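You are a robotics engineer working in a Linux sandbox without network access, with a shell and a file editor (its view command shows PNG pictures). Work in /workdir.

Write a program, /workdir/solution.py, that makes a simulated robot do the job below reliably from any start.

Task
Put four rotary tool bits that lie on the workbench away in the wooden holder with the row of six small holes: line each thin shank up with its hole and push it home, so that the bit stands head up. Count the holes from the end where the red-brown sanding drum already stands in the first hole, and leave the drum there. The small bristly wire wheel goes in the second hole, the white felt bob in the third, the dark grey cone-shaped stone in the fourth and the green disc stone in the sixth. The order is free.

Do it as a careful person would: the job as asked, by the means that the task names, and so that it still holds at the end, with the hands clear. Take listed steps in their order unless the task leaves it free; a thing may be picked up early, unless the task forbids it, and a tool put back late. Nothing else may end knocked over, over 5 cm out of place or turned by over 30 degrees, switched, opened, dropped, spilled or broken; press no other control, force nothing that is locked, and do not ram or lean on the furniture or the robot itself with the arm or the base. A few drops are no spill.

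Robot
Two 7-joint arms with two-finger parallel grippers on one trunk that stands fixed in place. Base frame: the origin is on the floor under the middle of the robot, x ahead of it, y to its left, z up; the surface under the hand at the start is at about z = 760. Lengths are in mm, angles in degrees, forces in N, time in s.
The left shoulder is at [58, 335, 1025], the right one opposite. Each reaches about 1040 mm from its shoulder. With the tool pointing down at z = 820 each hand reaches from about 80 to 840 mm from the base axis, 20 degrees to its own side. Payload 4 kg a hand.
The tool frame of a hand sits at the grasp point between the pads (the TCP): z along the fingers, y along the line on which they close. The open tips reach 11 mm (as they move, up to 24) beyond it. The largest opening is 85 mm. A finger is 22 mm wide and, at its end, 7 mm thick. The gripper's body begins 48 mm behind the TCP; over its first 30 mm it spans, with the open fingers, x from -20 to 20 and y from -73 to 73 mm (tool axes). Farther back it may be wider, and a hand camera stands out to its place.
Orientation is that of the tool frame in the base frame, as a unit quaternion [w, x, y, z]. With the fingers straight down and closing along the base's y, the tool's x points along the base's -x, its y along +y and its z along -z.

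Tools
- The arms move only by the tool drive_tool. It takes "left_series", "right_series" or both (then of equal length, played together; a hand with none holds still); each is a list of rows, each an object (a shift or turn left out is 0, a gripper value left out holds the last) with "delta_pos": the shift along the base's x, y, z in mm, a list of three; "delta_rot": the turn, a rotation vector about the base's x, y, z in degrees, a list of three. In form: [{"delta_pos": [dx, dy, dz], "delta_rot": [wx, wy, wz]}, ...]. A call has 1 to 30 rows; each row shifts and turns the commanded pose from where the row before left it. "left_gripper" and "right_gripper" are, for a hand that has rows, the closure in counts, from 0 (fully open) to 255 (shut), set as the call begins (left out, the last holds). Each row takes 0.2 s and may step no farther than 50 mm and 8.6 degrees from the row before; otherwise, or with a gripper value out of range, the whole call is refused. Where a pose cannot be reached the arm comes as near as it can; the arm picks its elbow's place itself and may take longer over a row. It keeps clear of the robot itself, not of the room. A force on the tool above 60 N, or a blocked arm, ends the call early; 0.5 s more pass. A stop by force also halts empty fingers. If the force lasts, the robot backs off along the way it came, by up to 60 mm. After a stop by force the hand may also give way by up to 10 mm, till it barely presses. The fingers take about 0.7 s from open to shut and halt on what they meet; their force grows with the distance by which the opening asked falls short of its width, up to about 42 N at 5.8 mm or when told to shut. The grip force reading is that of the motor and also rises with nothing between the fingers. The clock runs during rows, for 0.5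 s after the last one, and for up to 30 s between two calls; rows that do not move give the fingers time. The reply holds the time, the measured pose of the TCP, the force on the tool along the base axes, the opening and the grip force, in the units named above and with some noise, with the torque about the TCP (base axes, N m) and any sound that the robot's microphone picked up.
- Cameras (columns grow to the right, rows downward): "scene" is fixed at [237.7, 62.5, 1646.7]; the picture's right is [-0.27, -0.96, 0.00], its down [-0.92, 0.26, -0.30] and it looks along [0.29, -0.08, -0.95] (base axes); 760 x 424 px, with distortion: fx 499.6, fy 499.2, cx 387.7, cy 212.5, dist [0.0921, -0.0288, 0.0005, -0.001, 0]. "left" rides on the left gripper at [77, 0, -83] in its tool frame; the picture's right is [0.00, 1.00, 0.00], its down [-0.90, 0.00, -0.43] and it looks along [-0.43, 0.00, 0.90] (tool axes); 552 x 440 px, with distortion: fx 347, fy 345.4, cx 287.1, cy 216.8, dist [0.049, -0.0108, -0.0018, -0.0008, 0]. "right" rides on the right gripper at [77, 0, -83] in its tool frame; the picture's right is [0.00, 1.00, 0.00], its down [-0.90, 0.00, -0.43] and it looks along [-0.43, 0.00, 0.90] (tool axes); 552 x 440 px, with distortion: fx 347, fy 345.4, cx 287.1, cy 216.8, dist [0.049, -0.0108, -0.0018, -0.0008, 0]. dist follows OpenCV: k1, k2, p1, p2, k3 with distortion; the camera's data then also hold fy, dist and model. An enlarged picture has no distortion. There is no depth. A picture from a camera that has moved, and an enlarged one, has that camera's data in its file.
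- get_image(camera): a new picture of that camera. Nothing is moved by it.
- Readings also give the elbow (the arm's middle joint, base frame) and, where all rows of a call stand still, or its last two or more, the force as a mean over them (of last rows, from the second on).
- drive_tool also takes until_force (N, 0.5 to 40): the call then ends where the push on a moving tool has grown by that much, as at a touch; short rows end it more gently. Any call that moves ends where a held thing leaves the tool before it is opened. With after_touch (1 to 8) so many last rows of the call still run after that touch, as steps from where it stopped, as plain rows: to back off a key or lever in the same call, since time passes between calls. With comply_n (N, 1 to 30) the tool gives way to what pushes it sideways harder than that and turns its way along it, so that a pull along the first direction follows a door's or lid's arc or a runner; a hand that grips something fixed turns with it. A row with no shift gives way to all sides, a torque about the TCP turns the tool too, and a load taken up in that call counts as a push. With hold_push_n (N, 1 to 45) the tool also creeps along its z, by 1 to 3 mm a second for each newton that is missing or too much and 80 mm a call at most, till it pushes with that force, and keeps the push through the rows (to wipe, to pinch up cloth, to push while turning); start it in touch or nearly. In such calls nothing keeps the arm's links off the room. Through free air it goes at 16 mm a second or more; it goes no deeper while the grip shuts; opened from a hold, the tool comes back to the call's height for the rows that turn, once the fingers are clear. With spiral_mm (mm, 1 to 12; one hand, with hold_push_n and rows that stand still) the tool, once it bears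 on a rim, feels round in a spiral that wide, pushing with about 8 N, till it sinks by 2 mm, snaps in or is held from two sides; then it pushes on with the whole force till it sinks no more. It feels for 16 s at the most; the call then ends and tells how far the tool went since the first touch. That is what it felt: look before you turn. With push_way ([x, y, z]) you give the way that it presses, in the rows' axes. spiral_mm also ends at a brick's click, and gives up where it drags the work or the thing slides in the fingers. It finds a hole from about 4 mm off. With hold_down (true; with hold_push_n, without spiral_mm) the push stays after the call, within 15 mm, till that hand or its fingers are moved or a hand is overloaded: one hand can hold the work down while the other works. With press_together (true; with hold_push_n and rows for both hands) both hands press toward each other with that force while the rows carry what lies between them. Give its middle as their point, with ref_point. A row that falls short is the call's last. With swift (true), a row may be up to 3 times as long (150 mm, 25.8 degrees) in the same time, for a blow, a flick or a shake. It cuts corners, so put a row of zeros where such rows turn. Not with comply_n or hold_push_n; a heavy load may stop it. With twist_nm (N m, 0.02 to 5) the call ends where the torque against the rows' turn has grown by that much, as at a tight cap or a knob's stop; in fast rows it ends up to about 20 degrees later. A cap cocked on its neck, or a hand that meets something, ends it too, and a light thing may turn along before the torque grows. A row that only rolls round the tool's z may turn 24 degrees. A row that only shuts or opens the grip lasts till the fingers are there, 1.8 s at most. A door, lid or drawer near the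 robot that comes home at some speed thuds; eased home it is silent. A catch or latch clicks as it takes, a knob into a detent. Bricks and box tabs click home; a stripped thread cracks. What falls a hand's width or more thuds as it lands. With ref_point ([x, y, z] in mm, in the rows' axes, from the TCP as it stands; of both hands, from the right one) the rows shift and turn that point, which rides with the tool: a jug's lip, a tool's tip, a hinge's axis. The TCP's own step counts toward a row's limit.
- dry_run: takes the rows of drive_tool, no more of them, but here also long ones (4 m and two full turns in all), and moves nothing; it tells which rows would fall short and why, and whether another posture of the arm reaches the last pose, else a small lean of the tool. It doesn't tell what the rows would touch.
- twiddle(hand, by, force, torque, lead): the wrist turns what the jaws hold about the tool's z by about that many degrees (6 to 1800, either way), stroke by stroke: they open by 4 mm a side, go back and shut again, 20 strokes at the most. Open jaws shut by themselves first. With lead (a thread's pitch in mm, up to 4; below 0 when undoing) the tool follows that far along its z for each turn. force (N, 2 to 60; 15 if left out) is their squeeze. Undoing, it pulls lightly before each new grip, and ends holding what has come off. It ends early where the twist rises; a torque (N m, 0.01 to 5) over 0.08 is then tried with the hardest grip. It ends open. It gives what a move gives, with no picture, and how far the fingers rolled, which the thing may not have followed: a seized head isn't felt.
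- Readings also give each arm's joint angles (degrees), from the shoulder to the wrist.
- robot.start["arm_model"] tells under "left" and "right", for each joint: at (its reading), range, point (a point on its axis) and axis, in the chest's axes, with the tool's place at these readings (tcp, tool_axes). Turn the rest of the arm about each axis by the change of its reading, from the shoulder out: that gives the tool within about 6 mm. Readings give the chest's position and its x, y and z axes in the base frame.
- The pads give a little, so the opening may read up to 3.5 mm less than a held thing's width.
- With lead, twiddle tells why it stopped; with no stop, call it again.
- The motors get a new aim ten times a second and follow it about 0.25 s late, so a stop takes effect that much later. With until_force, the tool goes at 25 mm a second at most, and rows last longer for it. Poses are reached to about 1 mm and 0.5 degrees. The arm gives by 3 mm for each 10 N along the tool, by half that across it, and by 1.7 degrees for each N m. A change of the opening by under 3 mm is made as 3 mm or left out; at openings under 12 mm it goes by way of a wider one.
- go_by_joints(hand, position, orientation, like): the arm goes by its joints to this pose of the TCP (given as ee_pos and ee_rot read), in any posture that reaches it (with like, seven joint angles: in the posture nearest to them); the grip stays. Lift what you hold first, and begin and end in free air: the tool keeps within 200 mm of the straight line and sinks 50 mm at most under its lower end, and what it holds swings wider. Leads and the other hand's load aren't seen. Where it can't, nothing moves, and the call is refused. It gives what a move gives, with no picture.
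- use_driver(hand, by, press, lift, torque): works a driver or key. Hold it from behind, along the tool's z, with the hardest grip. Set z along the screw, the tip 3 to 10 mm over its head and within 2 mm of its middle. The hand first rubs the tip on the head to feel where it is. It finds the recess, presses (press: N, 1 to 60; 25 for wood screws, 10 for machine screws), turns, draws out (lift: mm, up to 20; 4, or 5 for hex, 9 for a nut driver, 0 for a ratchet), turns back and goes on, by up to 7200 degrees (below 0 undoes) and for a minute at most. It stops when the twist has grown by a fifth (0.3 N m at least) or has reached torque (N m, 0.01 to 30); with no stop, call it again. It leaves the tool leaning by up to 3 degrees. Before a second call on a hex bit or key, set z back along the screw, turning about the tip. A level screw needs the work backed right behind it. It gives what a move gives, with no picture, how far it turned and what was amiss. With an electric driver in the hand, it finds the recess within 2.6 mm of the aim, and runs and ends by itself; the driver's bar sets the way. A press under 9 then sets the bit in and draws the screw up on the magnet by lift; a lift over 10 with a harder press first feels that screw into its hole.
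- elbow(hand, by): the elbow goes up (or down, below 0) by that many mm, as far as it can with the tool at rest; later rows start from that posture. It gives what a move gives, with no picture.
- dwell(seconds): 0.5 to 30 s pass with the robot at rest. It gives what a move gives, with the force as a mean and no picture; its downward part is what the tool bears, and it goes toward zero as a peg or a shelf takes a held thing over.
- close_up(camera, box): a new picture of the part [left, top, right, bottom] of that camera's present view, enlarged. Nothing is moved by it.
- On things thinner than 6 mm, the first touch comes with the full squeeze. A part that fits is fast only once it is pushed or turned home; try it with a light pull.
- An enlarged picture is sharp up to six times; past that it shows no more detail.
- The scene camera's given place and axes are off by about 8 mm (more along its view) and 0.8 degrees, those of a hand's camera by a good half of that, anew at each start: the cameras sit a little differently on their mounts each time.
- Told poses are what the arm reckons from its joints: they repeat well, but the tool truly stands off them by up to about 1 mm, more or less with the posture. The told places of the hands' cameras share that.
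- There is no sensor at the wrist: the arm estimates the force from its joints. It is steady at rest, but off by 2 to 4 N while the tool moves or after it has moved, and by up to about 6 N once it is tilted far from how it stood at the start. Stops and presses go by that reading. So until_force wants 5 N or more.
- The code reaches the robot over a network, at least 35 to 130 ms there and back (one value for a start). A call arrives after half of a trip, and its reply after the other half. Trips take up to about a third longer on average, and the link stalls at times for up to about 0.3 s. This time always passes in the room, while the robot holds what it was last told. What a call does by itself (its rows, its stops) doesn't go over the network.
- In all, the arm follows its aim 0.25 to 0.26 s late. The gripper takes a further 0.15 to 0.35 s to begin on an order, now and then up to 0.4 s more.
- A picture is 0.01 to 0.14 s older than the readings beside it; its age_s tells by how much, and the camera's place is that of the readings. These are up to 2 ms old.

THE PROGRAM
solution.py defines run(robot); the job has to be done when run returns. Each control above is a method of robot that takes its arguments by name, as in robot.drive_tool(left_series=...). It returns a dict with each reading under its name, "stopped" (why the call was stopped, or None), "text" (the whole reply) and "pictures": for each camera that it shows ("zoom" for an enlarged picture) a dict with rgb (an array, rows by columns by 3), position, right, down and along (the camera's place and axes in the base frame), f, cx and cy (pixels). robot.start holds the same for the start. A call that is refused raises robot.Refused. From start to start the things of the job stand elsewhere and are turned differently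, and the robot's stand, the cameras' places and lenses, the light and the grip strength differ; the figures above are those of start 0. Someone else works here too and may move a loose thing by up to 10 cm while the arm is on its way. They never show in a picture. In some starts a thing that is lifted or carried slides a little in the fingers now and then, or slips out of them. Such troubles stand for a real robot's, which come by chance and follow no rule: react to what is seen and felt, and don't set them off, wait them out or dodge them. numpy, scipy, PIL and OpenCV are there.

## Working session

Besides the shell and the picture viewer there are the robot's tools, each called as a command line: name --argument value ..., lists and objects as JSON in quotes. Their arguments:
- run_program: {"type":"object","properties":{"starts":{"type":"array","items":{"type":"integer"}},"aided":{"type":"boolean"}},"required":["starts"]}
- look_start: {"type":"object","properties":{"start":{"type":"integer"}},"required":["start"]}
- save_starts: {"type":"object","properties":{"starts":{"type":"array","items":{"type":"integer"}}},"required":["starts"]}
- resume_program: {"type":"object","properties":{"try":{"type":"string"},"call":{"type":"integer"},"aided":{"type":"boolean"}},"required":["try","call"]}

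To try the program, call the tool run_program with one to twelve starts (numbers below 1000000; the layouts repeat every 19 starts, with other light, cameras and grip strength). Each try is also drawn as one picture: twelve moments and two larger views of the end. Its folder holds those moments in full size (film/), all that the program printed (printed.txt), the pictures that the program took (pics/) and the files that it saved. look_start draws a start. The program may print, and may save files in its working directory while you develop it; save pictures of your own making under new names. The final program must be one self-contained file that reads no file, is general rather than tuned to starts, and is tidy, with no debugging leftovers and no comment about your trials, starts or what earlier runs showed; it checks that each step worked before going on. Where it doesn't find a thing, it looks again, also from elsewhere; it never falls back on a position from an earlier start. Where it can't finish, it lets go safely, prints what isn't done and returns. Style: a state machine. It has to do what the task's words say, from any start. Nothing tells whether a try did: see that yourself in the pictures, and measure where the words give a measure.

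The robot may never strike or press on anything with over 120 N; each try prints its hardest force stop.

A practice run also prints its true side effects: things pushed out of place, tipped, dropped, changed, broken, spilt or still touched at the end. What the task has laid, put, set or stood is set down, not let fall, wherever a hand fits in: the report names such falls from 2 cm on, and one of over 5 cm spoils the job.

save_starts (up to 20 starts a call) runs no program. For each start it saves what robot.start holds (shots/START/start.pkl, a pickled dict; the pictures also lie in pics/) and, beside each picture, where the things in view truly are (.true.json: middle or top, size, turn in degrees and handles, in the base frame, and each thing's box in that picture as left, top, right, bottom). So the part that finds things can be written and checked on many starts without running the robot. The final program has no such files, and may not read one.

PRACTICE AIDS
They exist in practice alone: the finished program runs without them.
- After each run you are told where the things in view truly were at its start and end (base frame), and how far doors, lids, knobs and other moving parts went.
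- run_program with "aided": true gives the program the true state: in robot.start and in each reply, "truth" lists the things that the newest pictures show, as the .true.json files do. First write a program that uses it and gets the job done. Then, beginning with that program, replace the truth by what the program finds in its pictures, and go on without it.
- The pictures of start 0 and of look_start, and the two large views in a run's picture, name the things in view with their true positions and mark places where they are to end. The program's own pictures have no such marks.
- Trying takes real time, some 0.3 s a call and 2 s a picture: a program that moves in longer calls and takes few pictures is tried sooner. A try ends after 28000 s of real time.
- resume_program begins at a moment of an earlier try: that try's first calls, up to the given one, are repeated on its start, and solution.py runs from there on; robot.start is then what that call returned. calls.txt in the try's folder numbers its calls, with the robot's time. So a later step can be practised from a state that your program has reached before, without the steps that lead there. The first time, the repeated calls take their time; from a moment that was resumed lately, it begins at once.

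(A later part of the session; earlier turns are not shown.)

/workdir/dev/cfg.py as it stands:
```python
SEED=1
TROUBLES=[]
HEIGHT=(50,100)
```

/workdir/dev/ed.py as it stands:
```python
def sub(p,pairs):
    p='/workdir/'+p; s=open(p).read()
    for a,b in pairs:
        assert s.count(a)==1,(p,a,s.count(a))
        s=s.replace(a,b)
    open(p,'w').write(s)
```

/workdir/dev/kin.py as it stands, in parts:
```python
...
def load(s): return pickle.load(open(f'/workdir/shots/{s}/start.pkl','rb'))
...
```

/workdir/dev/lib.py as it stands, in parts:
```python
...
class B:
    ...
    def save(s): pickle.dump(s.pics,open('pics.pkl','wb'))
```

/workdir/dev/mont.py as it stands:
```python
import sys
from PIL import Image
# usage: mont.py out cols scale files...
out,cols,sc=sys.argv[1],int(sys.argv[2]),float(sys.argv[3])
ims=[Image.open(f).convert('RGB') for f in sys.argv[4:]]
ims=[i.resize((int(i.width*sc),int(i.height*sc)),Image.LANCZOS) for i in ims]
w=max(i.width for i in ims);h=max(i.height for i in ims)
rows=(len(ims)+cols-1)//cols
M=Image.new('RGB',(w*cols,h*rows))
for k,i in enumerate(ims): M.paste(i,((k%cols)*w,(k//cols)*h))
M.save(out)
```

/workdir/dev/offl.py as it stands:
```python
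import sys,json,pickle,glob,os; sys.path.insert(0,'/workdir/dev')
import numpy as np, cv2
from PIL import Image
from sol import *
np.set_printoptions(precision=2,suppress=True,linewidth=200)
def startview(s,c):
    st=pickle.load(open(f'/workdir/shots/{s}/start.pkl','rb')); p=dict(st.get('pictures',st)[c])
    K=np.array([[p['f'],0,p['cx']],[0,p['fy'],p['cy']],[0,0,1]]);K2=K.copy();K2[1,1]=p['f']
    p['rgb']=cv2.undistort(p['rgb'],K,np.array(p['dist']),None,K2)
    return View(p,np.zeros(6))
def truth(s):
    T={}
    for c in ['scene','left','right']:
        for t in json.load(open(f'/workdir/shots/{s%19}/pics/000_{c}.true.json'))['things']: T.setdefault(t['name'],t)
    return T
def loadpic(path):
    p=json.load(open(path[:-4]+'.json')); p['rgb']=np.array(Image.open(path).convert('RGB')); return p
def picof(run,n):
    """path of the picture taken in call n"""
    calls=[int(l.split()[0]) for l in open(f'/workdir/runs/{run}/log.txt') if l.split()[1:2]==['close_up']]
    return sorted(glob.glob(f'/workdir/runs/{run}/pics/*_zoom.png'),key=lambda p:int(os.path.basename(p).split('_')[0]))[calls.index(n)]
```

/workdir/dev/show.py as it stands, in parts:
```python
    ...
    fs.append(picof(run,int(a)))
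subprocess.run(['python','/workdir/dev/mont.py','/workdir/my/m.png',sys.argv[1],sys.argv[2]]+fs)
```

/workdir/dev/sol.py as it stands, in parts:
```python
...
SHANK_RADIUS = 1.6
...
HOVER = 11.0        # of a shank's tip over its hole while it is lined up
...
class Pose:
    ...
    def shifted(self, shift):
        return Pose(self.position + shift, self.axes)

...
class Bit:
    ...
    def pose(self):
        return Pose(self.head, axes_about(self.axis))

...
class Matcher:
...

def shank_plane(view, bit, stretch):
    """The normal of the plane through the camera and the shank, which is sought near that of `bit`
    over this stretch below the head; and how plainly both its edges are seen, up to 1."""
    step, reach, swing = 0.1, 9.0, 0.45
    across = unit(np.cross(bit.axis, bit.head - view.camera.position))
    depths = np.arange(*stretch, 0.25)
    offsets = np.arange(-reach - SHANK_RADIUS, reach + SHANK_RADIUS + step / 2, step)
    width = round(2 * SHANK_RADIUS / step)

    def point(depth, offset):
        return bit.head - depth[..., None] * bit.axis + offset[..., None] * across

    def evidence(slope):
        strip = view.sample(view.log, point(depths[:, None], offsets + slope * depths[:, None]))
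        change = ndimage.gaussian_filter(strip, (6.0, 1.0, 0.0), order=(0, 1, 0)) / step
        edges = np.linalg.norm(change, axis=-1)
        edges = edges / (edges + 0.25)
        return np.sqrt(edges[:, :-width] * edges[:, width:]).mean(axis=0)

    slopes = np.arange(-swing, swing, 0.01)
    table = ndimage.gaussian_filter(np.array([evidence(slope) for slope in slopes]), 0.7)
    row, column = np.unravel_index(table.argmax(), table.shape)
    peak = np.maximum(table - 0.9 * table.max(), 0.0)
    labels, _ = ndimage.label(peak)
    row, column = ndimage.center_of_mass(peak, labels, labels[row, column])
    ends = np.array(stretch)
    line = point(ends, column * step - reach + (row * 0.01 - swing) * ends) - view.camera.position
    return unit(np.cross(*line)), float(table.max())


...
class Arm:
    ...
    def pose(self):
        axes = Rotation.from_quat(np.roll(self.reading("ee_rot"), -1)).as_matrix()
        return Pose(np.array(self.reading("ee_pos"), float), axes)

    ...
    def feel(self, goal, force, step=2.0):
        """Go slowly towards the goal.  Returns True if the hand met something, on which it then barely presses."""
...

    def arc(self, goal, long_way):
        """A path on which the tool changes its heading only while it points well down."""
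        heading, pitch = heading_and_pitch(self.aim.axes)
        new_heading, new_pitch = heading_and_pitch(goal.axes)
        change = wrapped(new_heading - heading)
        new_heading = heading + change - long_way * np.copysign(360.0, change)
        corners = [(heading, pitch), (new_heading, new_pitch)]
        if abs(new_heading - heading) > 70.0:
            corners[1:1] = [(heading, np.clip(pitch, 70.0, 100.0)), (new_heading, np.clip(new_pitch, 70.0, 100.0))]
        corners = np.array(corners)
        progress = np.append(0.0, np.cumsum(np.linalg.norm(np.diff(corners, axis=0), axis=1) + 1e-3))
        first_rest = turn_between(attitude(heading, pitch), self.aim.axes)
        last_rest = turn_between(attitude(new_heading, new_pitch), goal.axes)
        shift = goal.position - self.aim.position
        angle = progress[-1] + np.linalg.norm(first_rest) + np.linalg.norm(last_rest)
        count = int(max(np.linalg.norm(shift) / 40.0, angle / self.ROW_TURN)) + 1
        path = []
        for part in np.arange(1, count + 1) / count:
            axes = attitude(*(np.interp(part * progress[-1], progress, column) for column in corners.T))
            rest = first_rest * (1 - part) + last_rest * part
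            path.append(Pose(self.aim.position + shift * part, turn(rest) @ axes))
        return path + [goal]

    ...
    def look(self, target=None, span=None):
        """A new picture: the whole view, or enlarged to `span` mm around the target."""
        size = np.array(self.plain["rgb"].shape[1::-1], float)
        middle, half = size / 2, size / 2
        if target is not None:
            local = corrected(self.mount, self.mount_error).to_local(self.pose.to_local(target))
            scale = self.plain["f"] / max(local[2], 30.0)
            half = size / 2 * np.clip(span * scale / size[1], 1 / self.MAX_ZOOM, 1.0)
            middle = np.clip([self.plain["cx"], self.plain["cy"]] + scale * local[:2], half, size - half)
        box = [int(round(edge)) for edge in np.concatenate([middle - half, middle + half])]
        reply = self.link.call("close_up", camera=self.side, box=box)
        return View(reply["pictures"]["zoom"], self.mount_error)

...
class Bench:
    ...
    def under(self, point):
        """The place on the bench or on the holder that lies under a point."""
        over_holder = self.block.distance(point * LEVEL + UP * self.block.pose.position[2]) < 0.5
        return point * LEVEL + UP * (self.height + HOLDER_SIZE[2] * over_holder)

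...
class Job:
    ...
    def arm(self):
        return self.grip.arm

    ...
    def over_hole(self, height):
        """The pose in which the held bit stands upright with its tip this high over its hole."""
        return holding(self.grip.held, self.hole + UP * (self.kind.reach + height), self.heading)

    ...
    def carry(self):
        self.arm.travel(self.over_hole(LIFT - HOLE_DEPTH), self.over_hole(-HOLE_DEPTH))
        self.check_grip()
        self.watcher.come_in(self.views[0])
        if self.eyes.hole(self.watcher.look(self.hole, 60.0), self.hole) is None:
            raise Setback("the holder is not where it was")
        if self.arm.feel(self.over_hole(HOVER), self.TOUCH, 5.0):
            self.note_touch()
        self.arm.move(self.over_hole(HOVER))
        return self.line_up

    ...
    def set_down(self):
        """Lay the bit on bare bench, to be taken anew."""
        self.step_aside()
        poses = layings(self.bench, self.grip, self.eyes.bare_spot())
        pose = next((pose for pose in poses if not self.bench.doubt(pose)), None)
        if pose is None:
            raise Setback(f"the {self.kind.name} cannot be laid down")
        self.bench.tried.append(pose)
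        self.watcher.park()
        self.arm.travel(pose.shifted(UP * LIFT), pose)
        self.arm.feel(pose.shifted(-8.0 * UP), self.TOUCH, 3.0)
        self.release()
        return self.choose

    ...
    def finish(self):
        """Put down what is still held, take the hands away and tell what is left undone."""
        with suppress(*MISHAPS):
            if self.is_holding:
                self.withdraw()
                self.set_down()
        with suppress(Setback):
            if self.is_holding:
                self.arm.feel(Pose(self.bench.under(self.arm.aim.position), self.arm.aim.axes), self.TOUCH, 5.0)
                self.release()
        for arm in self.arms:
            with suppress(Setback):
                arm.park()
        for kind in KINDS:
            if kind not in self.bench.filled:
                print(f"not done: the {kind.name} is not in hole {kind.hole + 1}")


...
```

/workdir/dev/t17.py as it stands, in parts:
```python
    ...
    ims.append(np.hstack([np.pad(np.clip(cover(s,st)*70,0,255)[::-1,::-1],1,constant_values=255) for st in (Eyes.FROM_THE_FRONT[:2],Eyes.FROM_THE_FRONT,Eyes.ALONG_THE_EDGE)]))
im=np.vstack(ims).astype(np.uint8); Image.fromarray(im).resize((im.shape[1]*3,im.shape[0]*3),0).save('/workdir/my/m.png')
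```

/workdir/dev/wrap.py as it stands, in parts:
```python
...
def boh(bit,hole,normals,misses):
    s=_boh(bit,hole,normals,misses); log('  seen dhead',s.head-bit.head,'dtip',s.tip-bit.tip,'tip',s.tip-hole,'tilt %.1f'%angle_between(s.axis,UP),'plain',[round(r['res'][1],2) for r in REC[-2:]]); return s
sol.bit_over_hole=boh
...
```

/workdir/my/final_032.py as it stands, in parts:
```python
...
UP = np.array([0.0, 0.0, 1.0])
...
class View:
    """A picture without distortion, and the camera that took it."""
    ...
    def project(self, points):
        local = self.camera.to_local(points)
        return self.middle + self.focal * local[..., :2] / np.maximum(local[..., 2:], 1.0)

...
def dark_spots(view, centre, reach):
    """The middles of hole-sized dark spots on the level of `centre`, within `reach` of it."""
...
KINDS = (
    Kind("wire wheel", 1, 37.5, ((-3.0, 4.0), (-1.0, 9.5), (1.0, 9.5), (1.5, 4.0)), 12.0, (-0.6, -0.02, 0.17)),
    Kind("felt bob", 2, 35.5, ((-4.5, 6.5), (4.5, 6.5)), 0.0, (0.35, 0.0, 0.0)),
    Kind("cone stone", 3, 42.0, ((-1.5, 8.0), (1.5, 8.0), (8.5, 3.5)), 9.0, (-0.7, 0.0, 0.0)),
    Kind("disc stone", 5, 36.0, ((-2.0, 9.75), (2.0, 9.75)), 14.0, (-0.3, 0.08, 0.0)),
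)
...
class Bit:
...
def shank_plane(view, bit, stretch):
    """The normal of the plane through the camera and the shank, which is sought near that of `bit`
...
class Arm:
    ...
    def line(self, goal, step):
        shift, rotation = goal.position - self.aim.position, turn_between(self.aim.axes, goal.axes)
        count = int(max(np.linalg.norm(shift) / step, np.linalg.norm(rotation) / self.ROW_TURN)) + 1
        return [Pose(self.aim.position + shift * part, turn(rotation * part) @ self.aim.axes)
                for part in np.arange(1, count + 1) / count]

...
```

run_program --starts '[1001,1003,1006]'

```text
start 1001: the program ran to its end; ended at 451 s after 296 calls; force stops 0; side effects: none; picture: runs/033_start1001/film.png
truly, at the start (base frame, mm): wire brush wheel middle [436.0, 123.0, 779.0], turned -33.0 degrees; bit holder second hole top [590.0, 98.0, 765.0], turned -90.0 degrees; felt polishing bob middle [470.0, 70.0, 766.0], turned 0.0 degrees; bit holder third hole top [590.0, 66.0, 765.0], turned -90.0 degrees; cone grinding stone middle [505.0, -50.0, 765.0], turned -90.0 degrees; bit holder fourth hole top [590.0, 34.0, 765.0], turned -90.0 degrees; disc grinding stone middle [548.0, -170.0, 766.0], turned -90.0 degrees; bit holder sixth hole top [590.0, -30.0, 765.0], turned -90.0 degrees; sanding drum middle [590.0, 130.0, 786.0], turned -90.0 degrees; bit holder middle [590.0, 50.0, 771.0], turned -90.0 degrees; wood scrap middle [655.0, -270.0, 769.0], turned -70.0 degrees; depth guide thumb screw middle [789.0, -152.0, 819.0], turned to 0.0 degrees (shut 0.0, open 180.0); rotary tool power switch middle [762.0, -44.0, 815.0], slid to 0.0 (shut 0.0, open 13.0); shaft lock button middle [782.0, -124.0, 806.0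], slid to -0.0 (shut 0.0, open 3.0); rotary tool speed dial middle [754.0, -11.0, 816.0], turned to 120.0 degrees (shut 0.0, open 180.0); depth guide middle [789.0, -150.0, 789.0], turned -166.0 degrees
truly, at the end (base frame, mm): wire brush wheel middle [589.0, 98.0, 785.0], turned -122.0 degrees; bit holder second hole top [590.0, 97.0, 765.0], turned -90.0 degrees; felt polishing bob middle [590.0, 65.0, 785.0], turned 170.0 degrees; bit holder third hole top [590.0, 65.0, 765.0], turned -90.0 degrees; cone grinding stone middle [591.0, 35.0, 790.0], turned -2.0 degrees; bit holder fourth hole top [590.0, 33.0, 765.0], turned -90.0 degrees; disc grinding stone middle [590.0, -30.0, 784.0], turned -12.0 degrees; bit holder sixth hole top [590.0, -31.0, 765.0], turned -90.0 degrees; drill bit middle [521.0, -460.0, 761.0], turned -90.0 degrees; engraving burr middle [479.0, -450.0, 762.0], turned -90.0 degrees; pencil middle [430.0, -550.0, 764.0], turned -90.0 degrees; pine offcut middle [660.0, -410.0, 769.0], turned -87.0 degrees; g clamp screw bar middle [643.0, -584.0, 771.0], turned to 0.0 degrees (shut 0.0, open -200.0); g clamp pad middle [643.0, -659.0, 771.0], slid to 0.0 (shut -39.0, open 39.0); rotary tool cord middle [726.0, 397.0, 767.0]; g clamp middle [672.0, -658.0, 771.0], turned -90.0 degrees
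truly, parts that move: depth guide thumb screw turns from 0 (shut) to 180 (open) degrees: 0 at the start, 0 to 0 on the way, 0 at the end; rotary tool power switch slides from 0 (shut) to 13 (open) mm: 0 at the start, 0 to 0 on the way, 0 at the end; shaft lock button slides from 0 (shut) to 3 (open) mm: -0 at the start, -0 to -0 on the way, -0 at the end; rotary tool speed dial turns from 0 (shut) to 180 (open) degrees: 120 at the start, 120 to 120 on the way, 120 at the end; g clamp screw bar turns from 0 (shut) to -200 (open) degrees: 0 at the start, 0 to 0 on the way, 0 at the end; depth guide bell slides from 0 (shut) to 12 (open) mm: -0 at the start, -0 to -0 on the way, -0 at the end; g clamp pad slides from -39 (shut) to 39 (open) mm: 0 at the start, 0 to 0 on the way, 0 at the end
the wire wheel stands in hole 2
the felt bob stands in hole 3
the cone stone stands in hole 4
the disc stone stands in hole 6

start 1003: the program ran to its end; ended at 506 s after 331 calls; force stops 0; side effects: none; picture: runs/033_start1003/film.png
truly, at the start (base frame, mm): wire brush wheel middle [615.0, 184.0, 779.0], turned -125.0 degrees; bit holder second hole top [640.0, 48.0, 765.0], turned -90.0 degrees; felt polishing bob middle [520.0, 20.0, 766.0], turned 0.0 degrees; bit holder third hole top [640.0, 16.0, 765.0], turned -90.0 degrees; cone grinding stone middle [555.0, -100.0, 765.0], turned -90.0 degrees; bit holder fourth hole top [640.0, -16.0, 765.0], turned -90.0 degrees; disc grinding stone middle [598.0, -220.0, 766.0], turned -90.0 degrees; bit holder sixth hole top [640.0, -80.0, 765.0], turned -90.0 degrees; sanding drum middle [640.0, 80.0, 786.0], turned -90.0 degrees; wood scrap middle [705.0, -320.0, 769.0], turned -70.0 degrees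; bit holder middle [640.0, 0.0, 771.0], turned -90.0 degrees; engraving burr middle [529.0, -500.0, 762.0], turned -90.0 degrees; drill bit middle [571.0, -510.0, 761.0], turned -90.0 degrees; pine offcut middle [710.0, -460.0, 769.0], turned -87.0 degrees; depth guide thumb screw middle [839.0, -202.0, 819.0], turned to 0.0 degrees (shut 0.0, open 180.0); shaft lock button middle [832.0, -174.0, 806.0], slid to -0.0 (shut 0.0, open 3.0)
truly, at the end (base frame, mm): wire brush wheel middle [640.0, 47.0, 784.0], turned 116.0 degrees; bit holder second hole top [639.0, 48.0, 765.0], turned -90.0 degrees; felt polishing bob middle [639.0, 15.0, 785.0], turned -171.0 degrees; bit holder third hole top [639.0, 16.0, 765.0], turned -90.0 degrees; cone grinding stone middle [638.0, -16.0, 790.0], turned -3.0 degrees; bit holder fourth hole top [639.0, -16.0, 765.0], turned -90.0 degrees; disc grinding stone middle [638.0, -79.0, 784.0], turned -10.0 degrees; bit holder sixth hole top [639.0, -80.0, 765.0], turned -90.0 degrees; engraving burr middle [529.0, -500.0, 762.0], turned -90.0 degrees; drill bit middle [571.0, -510.0, 761.0], turned -90.0 degrees; pencil middle [480.0, -600.0, 764.0], turned -90.0 degrees; rotary tool cord middle [776.0, 348.0, 767.0]
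truly, parts that move: depth guide thumb screw turns from 0 (shut) to 180 (open) degrees: 0 at the start, 0 to 0 on the way, 0 at the end; shaft lock button slides from 0 (shut) to 3 (open) mm: -0 at the start, -0 to -0 on the way, -0 at the end; g clamp screw bar turns from 0 (shut) to -200 (open) degrees: 0 at the start, 0 to 0 on the way, 0 at the end; rotary tool speed dial turns from 0 (shut) to 180 (open) degrees: 120 at the start, 120 to 120 on the way, 120 at the end; rotary tool power switch slides from 0 (shut) to 13 (open) mm: 0 at the start, 0 to 0 on the way, 0 at the end; depth guide bell slides from 0 (shut) to 12 (open) mm: -0 at the start, -0 to -0 on the way, -0 at the end
the wire wheel stands in hole 2
the felt bob stands in hole 3
the cone stone stands in hole 4
the disc stone stands in hole 6

start 1006: the program ran to its end; ended at 456 s after 313 calls; force stops 0; side effects: none; picture: runs/033_start1006/film.png
truly, at the start (base frame, mm): wire brush wheel middle [452.0, 423.0, 779.0], turned -52.0 degrees; bit holder second hole top [540.0, 148.0, 765.0], turned -90.0 degrees; felt polishing bob middle [420.0, 120.0, 766.0], turned 0.0 degrees; bit holder third hole top [540.0, 116.0, 765.0], turned -90.0 degrees; cone grinding stone middle [455.0, 0.0, 765.0], turned -90.0 degrees; bit holder fourth hole top [540.0, 84.0, 765.0], turned -90.0 degrees; disc grinding stone middle [498.0, -120.0, 766.0], turned -90.0 degrees; bit holder sixth hole top [540.0, 20.0, 765.0], turned -90.0 degrees; sanding drum middle [540.0, 180.0, 786.0], turned -90.0 degrees; bit holder middle [540.0, 100.0, 771.0], turned -90.0 degrees; wood scrap middle [605.0, -220.0, 769.0], turned -70.0 degrees; rotary tool cord middle [676.0, 447.0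, 767.0]; rotary tool power switch middle [712.0, 6.0, 815.0], slid to 0.0 (shut 0.0, open 13.0); rotary tool speed dial middle [704.0, 39.0, 816.0], turned to 120.0 degrees (shut 0.0, open 180.0); depth guide thumb screw middle [739.0, -102.0, 819.0], turned to 0.0 degrees (shut 0.0, open 180.0); shaft lock button middle [732.0, -74.0, 806.0], slid to -0.0 (shut 0.0, open 3.0)
truly, at the end (base frame, mm): wire brush wheel middle [539.0, 147.0, 785.0], turned -112.0 degrees; bit holder second hole top [540.0, 148.0, 765.0], turned -90.0 degrees; felt polishing bob middle [540.0, 116.0, 785.0], turned -163.0 degrees; bit holder third hole top [540.0, 116.0, 765.0], turned -90.0 degrees; cone grinding stone middle [540.0, 85.0, 791.0], turned 12.0 degrees; bit holder fourth hole top [540.0, 84.0, 765.0], turned -90.0 degrees; disc grinding stone middle [541.0, 20.0, 784.0], turned 16.0 degrees; bit holder sixth hole top [540.0, 20.0, 765.0], turned -90.0 degrees; g clamp screw bar middle [593.0, -534.0, 771.0], turned to 0.0 degrees (shut 0.0, open -200.0); drill bit middle [471.0, -410.0, 761.0], turned -90.0 degrees; engraving burr middle [429.0, -400.0, 762.0], turned -90.0 degrees; pencil middle [380.0, -500.0, 764.0], turned -90.0 degrees; g clamp pad middle [593.0, -609.0, 771.0], slid to 0.0 (shut -39.0, open 39.0); pine offcut middle [610.0, -360.0, 769.0], turned -87.0 degrees; rotary tool cord middle [676.0, 447.0, 767.0]; g clamp middle [622.0, -608.0, 771.0], turned -90.0 degrees
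truly, parts that move: rotary tool power switch slides from 0 (shut) to 13 (open) mm: 0 at the start, 0 to 0 on the way, 0 at the end; rotary tool speed dial turns from 0 (shut) to 180 (open) degrees: 120 at the start, 120 to 120 on the way, 120 at the end; depth guide thumb screw turns from 0 (shut) to 180 (open) degrees: 0 at the start, 0 to 0 on the way, 0 at the end; shaft lock button slides from 0 (shut) to 3 (open) mm: -0 at the start, -0 to -0 on the way, -0 at the end; g clamp screw bar turns from 0 (shut) to -200 (open) degrees: 0 at the start, 0 to 0 on the way, 0 at the end; g clamp pad slides from -39 (shut) to 39 (open) mm: 0 at the start, 0 to 0 on the way, 0 at the end; depth guide bell slides from 0 (shut) to 12 (open) mm: -0 at the start, -0 to -0 on the way, -0 at the end
the wire wheel stands in hole 2
the felt bob stands in hole 3
the cone stone stands in hole 4
the disc stone stands in hole 6
```

```bash
cd /workdir; cat > solution.py <<'E'
def run(robot):
    print(robot.start["text"][:1500])
E
python3 - <<'E'
import re
for s,lo,hi in((1003,270,330),(1006,80,150)):
    L=[l.split() for l in open(f'/workdir/runs/032_start{s}/calls.txt')]
    print(s,' '.join(f"{l[0]}:{l[3][:2] if l[3]!='dry_run' else 'y'}{float(l[1])-float(L[i+lo-1][1]):.1f}" for i,l in enumerate(L[lo:hi])))
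E
```

```text
1003 271:cl0.1 272:dr2.4 273:y0.1 274:dr4.3 275:go11.2 276:y0.1 277:dr2.6 278:dr1.0 279:cl0.1 280:dr1.7 281:dr1.2 282:dr2.4 283:dr1.5 284:dr1.6 285:y0.1 286:dr2.2 287:cl0.1 288:y0.2 289:dr2.4 290:el2.2 291:dr1.2 292:cl0.1 293:cl0.2 294:dr1.4 295:y0.1 296:dr4.1 297:dr1.0 298:cl0.1 299:dr2.4 300:y0.1 301:dr4.7 302:dr1.0 303:cl0.2 304:dr1.6 305:dr1.3 306:dr2.8 307:dr2.7 308:dr1.0 309:dr1.2 310:dr1.6 311:dr1.2 312:y0.1 313:dr4.5 314:y0.1 315:dr5.1 316:el1.6 317:dr2.1 318:cl0.1 319:dr2.9 320:dr1.0 321:cl0.1 322:y0.4 323:dr2.2 324:cl0.1 325:dr1.2 326:cl0.2 327:y0.3 328:dr2.1 329:cl0.1 330:dr1.3
1006 81:cl0.2 82:dr1.7 83:dr1.2 84:dr2.6 85:dr1.9 86:dr1.2 87:dr1.7 88:dr1.1 89:y0.1 90:y0.1 91:dr6.7 92:dr2.4 93:y0.2 94:dr5.3 95:el1.3 96:dr2.0 97:cl0.2 98:dr2.8 99:dr1.1 100:cl0.1 101:y0.5 102:dr2.6 103:cl0.2 104:dr1.4 105:cl0.1 106:y0.5 107:dr2.6 108:cl0.1 109:dr1.4 110:cl0.1 111:y0.6 112:dr2.5 113:cl0.2 114:dr1.7 115:cl0.2 116:y0.4 117:dr2.6 118:cl0.1 119:dr1.8 120:dr1.9 121:y0.1 122:dr5.4 123:dr1.1 124:y0.1 125:dr3.3 126:y0.1 127:dr4.0 128:cl0.2 129:y0.8 130:dr3.9 131:y0.1 132:dr2.7 133:y0.1 134:dr5.4 135:el1.5 136:dr2.0 137:cl0.2 138:dr2.9 139:dr1.0 140:cl0.1 141:y0.6 142:dr3.0 143:cl0.1 144:dr1.3 145:dr4.9 146:dr2.5 147:dr1.2 148:dr1.6 149:dr1.9 150:y0.1
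```

resume_program --try "032_start1001" --call 94

```text
start 1001: the program ran to its end; ended at 132 s after 0 calls; force stops 0; side effects: bit wire is still touched; picture: runs/034_start1001/film.png
truly, at the start (base frame, mm): wire brush wheel middle [436.0, 123.0, 779.0], turned -33.0 degrees; bit holder second hole top [590.0, 98.0, 765.0], turned -90.0 degrees; felt polishing bob middle [470.0, 70.0, 766.0], turned 0.0 degrees; bit holder third hole top [590.0, 66.0, 765.0], turned -90.0 degrees; cone grinding stone middle [505.0, -50.0, 765.0], turned -90.0 degrees; bit holder fourth hole top [590.0, 34.0, 765.0], turned -90.0 degrees; disc grinding stone middle [548.0, -170.0, 766.0], turned -90.0 degrees; bit holder sixth hole top [590.0, -30.0, 765.0], turned -90.0 degrees; sanding drum middle [590.0, 130.0, 786.0], turned -90.0 degrees; bit holder middle [590.0, 50.0, 771.0], turned -90.0 degrees; wood scrap middle [655.0, -270.0, 769.0], turned -70.0 degrees; depth guide thumb screw middle [789.0, -152.0, 819.0], turned to 0.0 degrees (shut 0.0, open 180.0); rotary tool power switch middle [762.0, -44.0, 815.0], slid to 0.0 (shut 0.0, open 13.0); shaft lock button middle [782.0, -124.0, 806.0], slid to -0.0 (shut 0.0, open 3.0); rotary tool speed dial middle [754.0, -11.0, 816.0], turned to 120.0 degrees (shut 0.0, open 180.0); depth guide middle [789.0, -150.0, 789.0], turned -166.0 degrees
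truly, at the end (base frame, mm): wire brush wheel middle [590.0, 97.0, 864.0], turned -123.0 degrees; bit holder second hole top [590.0, 98.0, 765.0], turned -90.0 degrees; felt polishing bob middle [470.0, 70.0, 766.0], turned 0.0 degrees; bit holder third hole top [590.0, 66.0, 765.0], turned -90.0 degrees; cone grinding stone middle [505.0, -50.0, 765.0], turned -90.0 degrees; bit holder fourth hole top [590.0, 34.0, 765.0], turned -90.0 degrees; disc grinding stone middle [548.0, -170.0, 766.0], turned -90.0 degrees; bit holder sixth hole top [590.0, -30.0, 765.0], turned -90.0 degrees; sanding drum middle [590.0, 130.0, 786.0], turned -90.0 degrees; bit holder middle [590.0, 50.0, 771.0], turned -90.0 degrees; rotary tool speed dial middle [754.0, -11.0, 816.0], turned to 120.0 degrees (shut 0.0, open 180.0); rotary tool power switch middle [762.0, -44.0, 815.0], slid to 0.0 (shut 0.0, open 13.0); rotary tool middle [763.0, -47.0, 786.0], turned -166.0 degrees; shaft lock button middle [782.0, -124.0, 806.0], slid to -0.0 (shut 0.0, open 3.0); depth guide middle [789.0, -150.0, 789.0], turned -166.0 degrees; depth guide bell middle [793.0, -169.0, 793.0], slid to -0.0 (shut 0.0, open 12.0)
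truly, parts that move: depth guide thumb screw turns from 0 (shut) to 180 (open) degrees: 0 at the start, 0 to 0 on the way, 0 at the end; rotary tool power switch slides from 0 (shut) to 13 (open) mm: 0 at the start, 0 to 0 on the way, 0 at the end; shaft lock button slides from 0 (shut) to 3 (open) mm: -0 at the start, -0 to -0 on the way, -0 at the end; rotary tool speed dial turns from 0 (shut) to 180 (open) degrees: 120 at the start, 120 to 120 on the way, 120 at the end; g clamp screw bar turns from 0 (shut) to -200 (open) degrees: 0 at the start, 0 to 0 on the way, 0 at the end; depth guide bell slides from 0 (shut) to 12 (open) mm: -0 at the start, -0 to -0 on the way, -0 at the end
time: 131.9
left_ee_pos: [590.5, 97.6, 899.0]
left_ee_rot: [0.001, 0.705, 0.71, -0.002]
left_contact_force: [1.4, 0.1, 0.1]
left_ft_torque: [0.09, 0.51, -0.04]
left_finger_gap: 18.9
left_finger_force: 28.9
left_joint angles: [37.0, 44.9, 27.2, 70.1, -20.4, 69.6, -100.1]
left_elbow: [302.9, 154.9, 1320.9]
right_ee_pos: [475.9, 25.7, 894.2]
right_ee_rot: [0.254, -0.039, 0.966, 0.011]
right_contact_force: [-0.8, 0.8, -1.6]
right_ft_torque: [-0.11, -0.2, -0.13]
right_finger_gap: 85.2
right_finger_force: 0.0
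right_joint angles: [96.2, 50.9, 75.2, 106.9, -56.4, 38.6, -175.6]
right_elbow: [35.0, 0.1, 1285.1]
right hand out of reach, approached as far as the arm can: row 4 (row 4: the arm would meet the robot's body; short by 18.0 mm and 0.0 degrees)
right joints allow a turn about the tool's z of: [10.0, -360.0]
chest position: [0.0, 0.1, 1024.9]
chest axes: [[1.0, 0.0, 0.0], [0.0, 1.0, 0.0], [0.0, 0.0, 1.0]]
```

```bash
cd /workdir; python3 - <<'E'
import glob,os,subprocess
def pics(run,calls):
    L=[int(l.split()[0]) for l in open(f'/workdir/runs/{run}/calls.txt') if 'close_up' in l]
    P=sorted(glob.glob(f'/workdir/runs/{run}/pics/*_zoom.png'),key=lambda p:int(os.path.basename(p).split('_')[0]))
    return [P[L.index(c)] for c in calls]
subprocess.run(['python','/workdir/dev/mont.py','/workdir/my/m.png','5','0.6']+pics('032_start1006',[100,103,105,108,110,113,115,118])+pics('032_start1003',[279,303]))
E
```

```text
(no output)
```

View /workdir/my/m.png

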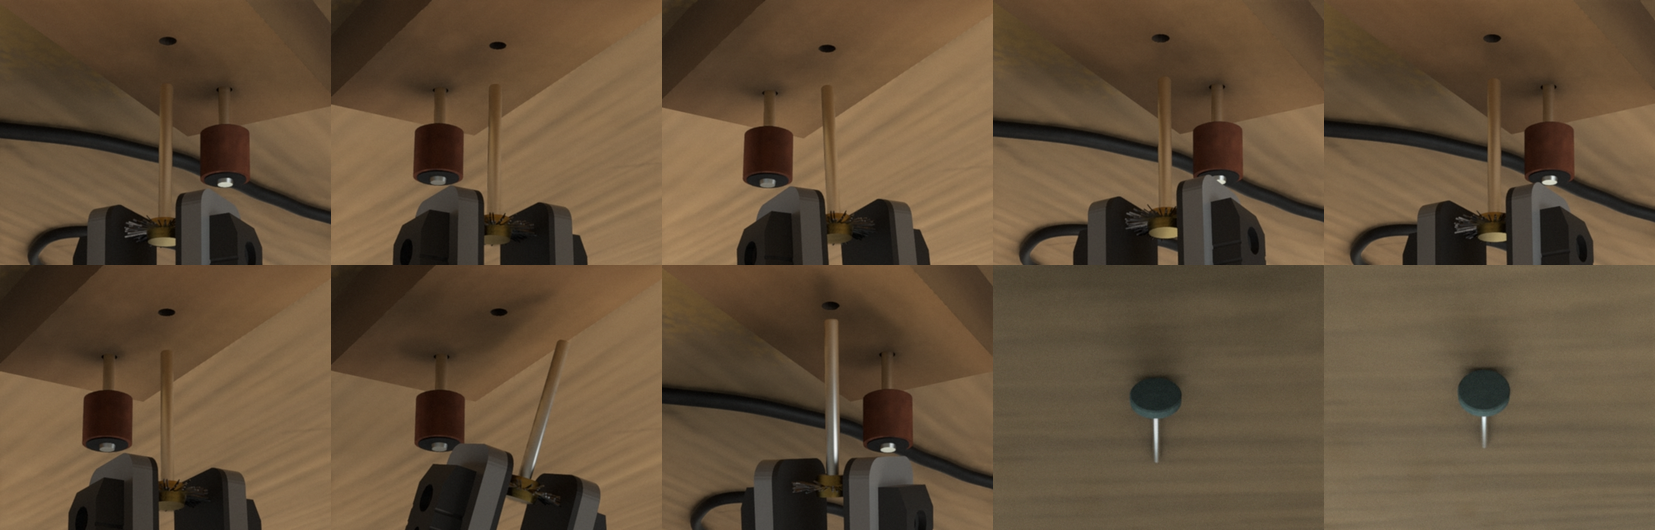

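resume_program --try "032_start1003" --call 282

```text
start 1003: the program ran to its end; ended at 430 s after 0 calls; force stops 0; side effects: none; picture: runs/035_start1003/film.png
truly, at the start (base frame, mm): wire brush wheel middle [615.0, 184.0, 779.0], turned -125.0 degrees; bit holder second hole top [640.0, 48.0, 765.0], turned -90.0 degrees; felt polishing bob middle [520.0, 20.0, 766.0], turned 0.0 degrees; bit holder third hole top [640.0, 16.0, 765.0], turned -90.0 degrees; cone grinding stone middle [555.0, -100.0, 765.0], turned -90.0 degrees; bit holder fourth hole top [640.0, -16.0, 765.0], turned -90.0 degrees; disc grinding stone middle [598.0, -220.0, 766.0], turned -90.0 degrees; bit holder sixth hole top [640.0, -80.0, 765.0], turned -90.0 degrees; sanding drum middle [640.0, 80.0, 786.0], turned -90.0 degrees; wood scrap middle [705.0, -320.0, 769.0], turned -70.0 degrees; bit holder middle [640.0, 0.0, 771.0], turned -90.0 degrees; engraving burr middle [529.0, -500.0, 762.0], turned -90.0 degrees; drill bit middle [571.0, -510.0, 761.0], turned -90.0 degrees; pine offcut middle [710.0, -460.0, 769.0], turned -87.0 degrees; depth guide thumb screw middle [839.0, -202.0, 819.0], turned to 0.0 degrees (shut 0.0, open 180.0); shaft lock button middle [832.0, -174.0, 806.0], slid to -0.0 (shut 0.0, open 3.0)
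truly, at the end (base frame, mm): wire brush wheel middle [641.0, 48.0, 784.0], turned 116.0 degrees; bit holder second hole top [640.0, 48.0, 765.0], turned -90.0 degrees; felt polishing bob middle [641.0, 16.0, 785.0], turned 175.0 degrees; bit holder third hole top [640.0, 16.0, 765.0], turned -90.0 degrees; cone grinding stone middle [641.0, -16.0, 790.0], turned -10.0 degrees; bit holder fourth hole top [640.0, -16.0, 765.0], turned -90.0 degrees; disc grinding stone middle [598.0, -220.0, 766.0], turned -90.0 degrees; bit holder sixth hole top [640.0, -80.0, 765.0], turned -90.0 degrees; shaft lock button middle [832.0, -174.0, 806.0], slid to -0.0 (shut 0.0, open 3.0); depth guide middle [839.0, -200.0, 789.0], turned -166.0 degrees; depth guide thumb screw middle [839.0, -202.0, 819.0], turned to 0.0 degrees (shut 0.0, open 180.0); bit holder middle [640.0, 0.0, 771.0], turned -90.0 degrees; depth guide bell middle [843.0, -219.0, 793.0], slid to -0.0 (shut 0.0, open 12.0); rotary tool middle [813.0, -97.0, 786.0], turned -166.0 degrees; rotary tool power switch middle [812.0, -94.0, 815.0], slid to 0.0 (shut 0.0, open 13.0); rotary tool speed dial middle [804.0, -61.0, 816.0], turned to 120.0 degrees (shut 0.0, open 180.0)
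truly, parts that move: depth guide thumb screw turns from 0 (shut) to 180 (open) degrees: 0 at the start, 0 to 0 on the way, 0 at the end; shaft lock button slides from 0 (shut) to 3 (open) mm: -0 at the start, -0 to -0 on the way, -0 at the end; g clamp screw bar turns from 0 (shut) to -200 (open) degrees: 0 at the start, 0 to 0 on the way, 0 at the end; rotary tool speed dial turns from 0 (shut) to 180 (open) degrees: 120 at the start, 120 to 120 on the way, 120 at the end; rotary tool power switch slides from 0 (shut) to 13 (open) mm: 0 at the start, 0 to 0 on the way, 0 at the end; depth guide bell slides from 0 (shut) to 12 (open) mm: -0 at the start, -0 to -0 on the way, -0 at the end
time: 429.5
left_ee_pos: [508.6, 480.7, 1011.3]
left_ee_rot: [0.0, 0.999, 0.001, 0.041]
left_contact_force: [0.0, -1.8, -0.5]
left_ft_torque: [0.39, 0.06, 0.16]
left_finger_gap: 85.2
left_finger_force: 0.1
left_joint angles: [11.2, 24.8, 46.4, 88.4, -21.4, 70.9, 38.2]
left_elbow: [238.9, 302.0, 1404.9]
right_ee_pos: [614.2, -220.8, 806.9]
right_ee_rot: [0.0, 0.996, -0.006, -0.087]
right_contact_force: [1.6, -0.6, 0.6]
right_ft_torque: [0.03, 0.1, 0.08]
right_finger_gap: 32.0
right_finger_force: 0.1
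right_joint angles: [7.6, 55.2, -5.5, 64.5, 2.8, 70.3, -12.9]
right_elbow: [403.0, -289.9, 1266.0]
right joints allow a turn about the tool's z of: [190.0, -220.0]
chest position: [-0.1, -0.0, 1024.8]
chest axes: [[1.0, 0.0, 0.0], [0.0, 1.0, 0.0], [0.0, 0.0, 1.0]]
stopped in row 9 (right hand): the force on the tool changed by as much as was asked; the commanded pose now lies on the row's line, as far along as the tool got
```

```bash
cd /workdir; cp my/final_032.py solution.py; cat > dev/t23.py <<'E'
from offl import *
def pics(run,calls):
    L=[int(l.split()[0]) for l in open(f'/workdir/runs/{run}/calls.txt') if 'close_up' in l]
    P=sorted(glob.glob(f'/workdir/runs/{run}/pics/*_zoom.png'),key=lambda p:int(os.path.basename(p).split('_')[0]))
    return [P[L.index(c)] for c in calls]
out=[]
for f in pics('032_start1006',[103,105,113,110]):
    v=View(loadpic(f),np.zeros(6))
    hole=np.array([540,148,782.]); sp=dark_spots(v,hole,14.0); hole=min(sp,key=lambda s:np.linalg.norm(s-hole))
    bit=Bit(KINDS[0],hole+UP*(11+37.5),UP)
    for st in ((6.,35.),(10.,35.),(14.,35.)):
        n,pl=shank_plane(v,bit,st)
        print(os.path.basename(f),st,'plain %.2f'%pl,'tilt %.1f'%np.degrees(np.arcsin(n@UP)),'miss %.1f'%(n@(v.camera.position-hole)))
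    im=v.rgb.astype(np.uint8).copy()
    pts=[p-n*(n@(p-v.camera.position)) for p in (bit.head,bit.tip)]
    a,b=v.project(np.array(pts)).round().astype(int); cv2.line(im,tuple(a),tuple(b),(0,255,0),1)
    out.append(im[60:420,170:420])
Image.fromarray(np.hstack(out)).resize((1500,540)).save('/workdir/my/m.png')
E
cd dev; python3 t23.py
```

```text
123_zoom.png (6.0, 35.0) plain 0.48 tilt 3.1 miss 0.4
123_zoom.png (10.0, 35.0) plain 0.47 tilt -11.1 miss -17.3
123_zoom.png (14.0, 35.0) plain 0.47 tilt 0.9 miss -0.4
125_zoom.png (6.0, 35.0) plain 0.50 tilt -0.6 miss 0.2
125_zoom.png (10.0, 35.0) plain 0.47 tilt -0.7 miss 0.1
125_zoom.png (14.0, 35.0) plain 0.50 tilt -2.5 miss -0.6
134_zoom.png (6.0, 35.0) plain 0.44 tilt 2.1 miss 0.6
134_zoom.png (10.0, 35.0) plain 0.46 tilt -11.2 miss -17.4
134_zoom.png (14.0, 35.0) plain 0.44 tilt -19.2 miss -19.1
131_zoom.png (6.0, 35.0) plain 0.61 tilt -0.2 miss 0.2
131_zoom.png (10.0, 35.0) plain 0.64 tilt -0.0 miss 0.3
131_zoom.png (14.0, 35.0) plain 0.66 tilt -0.4 miss 0.2
```

View /workdir/my/m.png

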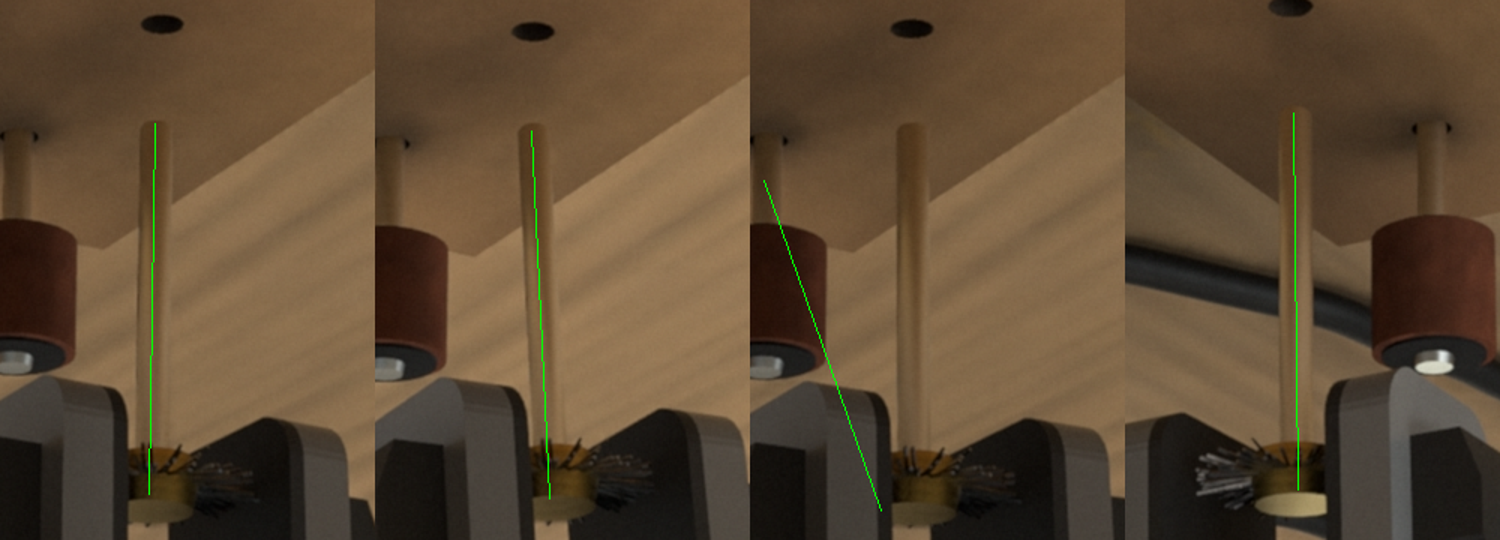

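```bash
cd /workdir/dev; cp sol.py sol_old.py; cat > /tmp/e.py <<'E'
from ed import sub
sub('src/3_bits.py' if 'def shank_plane' in open('/workdir/src/3_bits.py').read() else 'src/4_shank.py',[
('''    over this stretch below the head; and how plainly both its edges are seen, up to 1."""
''','''    over this stretch below the head; and how plainly both its edges are seen, up to 1.
    Lines count for less the farther they stray, lest the edges of other things outdo a faint shank."""
'''),
('''    table = ndimage.gaussian_filter(np.array([evidence(slope) for slope in slopes]), 0.7)
''','''    straying = np.abs(offsets[:-width] + SHANK_RADIUS + slopes[:, None] * np.mean(stretch))
    table = ndimage.gaussian_filter(np.array([evidence(slope) for slope in slopes]), 0.7) - 0.012 * straying
''')])
E
PYTHONPATH=. python3 /tmp/e.py; bash build.sh; python3 t23.py | head -9; cat > t24.py <<'E'
from offl import *
import sol_old
from multiprocessing import Pool
def one(f):
    res=[]
    for r in pickle.load(open(f,'rb')):
        try:
            pos,ax=r['cam']
            v=View(dict(right=ax[:,0],down=ax[:,1],along=ax[:,2],position=pos,f=r['f'],cx=r['mid'][0],cy=r['mid'][1],rgb=r['rgb']),np.zeros(6))
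            k=[k for k in KINDS if k.hole==r['kind']][0]; b=Bit(k,r['head'],r['axis'])
            n0,p0=sol_old.shank_plane(v,b,r['stretch']); n1,p1=shank_plane(v,b,r['stretch'])
        except Exception as e: continue
        d=lambda n:[n@(p-pos) for p in(b.head,b.tip)]
        res.append((f.split('/')[-2],r['n'],*d(n0),*d(n1),p0,p1))
    return res
R=sum(Pool(4).map(one,sorted(glob.glob('/workdir/runs/*/shank.pkl'))),[])
A=np.array([r[2:] for r in R]); ch=np.abs(A[:,:2]-A[:,2:4]).max(1)
print(len(R),'change pct',np.percentile(ch,[50,90,99,100]),'plain min',np.percentile(A[:,5],[0,1,5]))
for i in np.argsort(-ch)[:8]: print(R[i][:2],A[i])
print('largest true strays');
for i in np.argsort(-np.abs(A[:,3]))[:6]: print(R[i][:2],A[i])
E
timeout 560 python3 t24.py
```

```text
123_zoom.png (6.0, 35.0) plain 0.47 tilt 3.1 miss 0.4
123_zoom.png (10.0, 35.0) plain 0.45 tilt 0.5 miss -0.6
123_zoom.png (14.0, 35.0) plain 0.46 tilt 0.9 miss -0.4
125_zoom.png (6.0, 35.0) plain 0.50 tilt -0.6 miss 0.1
125_zoom.png (10.0, 35.0) plain 0.47 tilt -0.6 miss 0.1
125_zoom.png (14.0, 35.0) plain 0.50 tilt -1.9 miss -0.4
134_zoom.png (6.0, 35.0) plain 0.43 tilt -0.8 miss -0.4
134_zoom.png (10.0, 35.0) plain 0.41 tilt -1.1 miss -0.6
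134_zoom.png (14.0, 35.0) plain 0.43 tilt -1.0 miss -0.5
706 change pct [0.01 0.02 0.1  0.46] plain min [0.4  0.48 0.54]
('026_start71', 291) [-0.79 -0.63 -0.33 -0.76  0.7   0.69]
('028_start81', 1158) [0.67 0.25 0.3  0.41 0.57 0.57]
('025_start59', 293) [1.4  1.26 1.23 1.32 0.64 0.63]
('019_start9', 209) [-0.12 -0.19 -0.27 -0.11  0.47  0.47]
('026_start69', 184) [-0.82 -0.96 -0.95 -0.89  0.67  0.66]
('021_start19', 549) [0.43 0.21 0.31 0.24 0.56 0.56]
('017_start2', 107) [1.99 2.18 1.89 2.22 0.57 0.54]
('020_start14', 363) [1.74 1.2  1.64 1.24 0.63 0.61]
largest true strays
('024_start52', 286) [4.62 5.26 4.6  5.28 0.6  0.54]
('012_start0', 145) [2.5  4.89 2.5  4.88 0.6  0.55]
('017_start1', 868) [-2.8  -4.71 -2.81 -4.7   0.55  0.51]
('024_start52', 226) [4.21 4.62 4.21 4.61 0.85 0.79]
('024_start52', 289) [4.24 4.42 4.24 4.42 0.65 0.6 ]
('026_start67', 258) [-3.61 -4.1  -3.58 -4.12  0.62  0.58]
```

```bash
cd /workdir; cat > dev/t25.py <<'E'
import glob,re
from collections import Counter
C=Counter()
for d in sorted(glob.glob('/workdir/runs/0*')):
    if d.split('/')[-1]<'019': continue
    try: L=open(d+'/log.txt').read().split('\n')
    except: continue
    st='';k=0
    for i,l in enumerate(L):
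        if l.startswith('=='): st=l.split()[1];k=0;head=l
        if 'until_force' in l:
            k+=1; stop='stopped' in l; key=(st,min(k,3)); C[key,stop]+=1
            if stop and key in(('carry',1),('take',1),('nudge',1),('set_down',1),('push_home',1)):
                z=float(re.search(r'\} \[(.*?)\]',l).group(1).split()[2]); rows=l.split()[4]; row=re.search(r'row (\d+)',l).group(1)
                if st=='carry' or (st=='take' and '028_start79' not in d) or st=='nudge' or (st=='set_down' and int(rows)-int(row)>4) or (st=='push_home' and int(row)<7): print(d[-12:],st,l.split()[0],'z',z,'row',row,'of',rows,re.search(r'F \[.*?\]',l).group(0),head[8:70] if st=='take' else '')
print(sorted(C.items()))
E
python3 dev/t25.py
```

```text
/025_start64 set_down 285 z 809.2 row 22 of 30 F [-0.6 -0.3  0.7] 
[((('carry', 1), False), 212), ((('nudge', 1), False), 14), ((('nudge', 2), False), 14), ((('nudge', 3), False), 3), ((('push_home', 1), False), 23), ((('push_home', 1), True), 194), ((('push_home', 2), False), 27), ((('push_home', 2), True), 190), ((('push_home', 3), False), 4), ((('push_home', 3), True), 37), ((('set_down', 1), True), 26), ((('take', 1), False), 272), ((('take', 1), True), 9), ((('take', 2), False), 235), ((('take', 2), True), 37), ((('take', 3), False), 10)]
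```

```bash
cd /workdir/dev; cat > /tmp/e.py <<'E'
from ed import sub
sub('src/5_arm.py',[
('''    def arc(self, goal, long_way):
''','''    def touch(self, goal, force, step):
        """Like feel(), but as the force reading wavers, only what is met twice counts."""
        return self.feel(goal, force, step) and self.feel(goal, force)

    def arc(self, goal, long_way):
''')])
sub('src/9_job.py',[
('if self.arm.feel(self.over_hole(HOVER), self.TOUCH, 5.0):','if self.arm.touch(self.over_hole(HOVER), self.TOUCH, 5.0):'),
('self.arm.feel(pose.shifted(-8.0 * UP), self.TOUCH, 3.0)','self.arm.touch(pose.shifted(-8.0 * UP), self.TOUCH, 3.0)'),
('self.arm.feel(Pose(self.bench.under(self.arm.aim.position)','self.arm.touch(Pose(self.bench.under(self.arm.aim.position)'),
])
E
PYTHONPATH=. python3 /tmp/e.py; bash build.sh; cd ..; diff my/final_032.py dev/sol.py; awk 'length>120' dev/sol.py; cp dev/stub.py solution.py; printf "SEED=2\nTROUBLES=['relay']\nHEIGHT=(50,100)\n" > dev/cfg.py
```

```text
533c533,534
<     over this stretch below the head; and how plainly both its edges are seen, up to 1."""
---
>     over this stretch below the head; and how plainly both its edges are seen, up to 1.
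>     Lines count for less the farther they stray, lest the edges of other things outdo a faint shank."""
551c552,553
<     table = ndimage.gaussian_filter(np.array([evidence(slope) for slope in slopes]), 0.7)
---
>     straying = np.abs(offsets[:-width] + SHANK_RADIUS + slopes[:, None] * np.mean(stretch))
>     table = ndimage.gaussian_filter(np.array([evidence(slope) for slope in slopes]), 0.7) - 0.012 * straying
768a771,774
>     def touch(self, goal, force, step):
>         """Like feel(), but as the force reading wavers, only what is met twice counts."""
>         return self.feel(goal, force, step) and self.feel(goal, force)
> 
1505c1511
<         if self.arm.feel(self.over_hole(HOVER), self.TOUCH, 5.0):
---
>         if self.arm.touch(self.over_hole(HOVER), self.TOUCH, 5.0):
1615c1621
<         self.arm.feel(pose.shifted(-8.0 * UP), self.TOUCH, 3.0)
---
>         self.arm.touch(pose.shifted(-8.0 * UP), self.TOUCH, 3.0)
1645c1651
<                 self.arm.feel(Pose(self.bench.under(self.arm.aim.position), self.arm.aim.axes), self.TOUCH, 5.0)
---
>                 self.arm.touch(Pose(self.bench.under(self.arm.aim.position), self.arm.aim.axes), self.TOUCH, 5.0)
```

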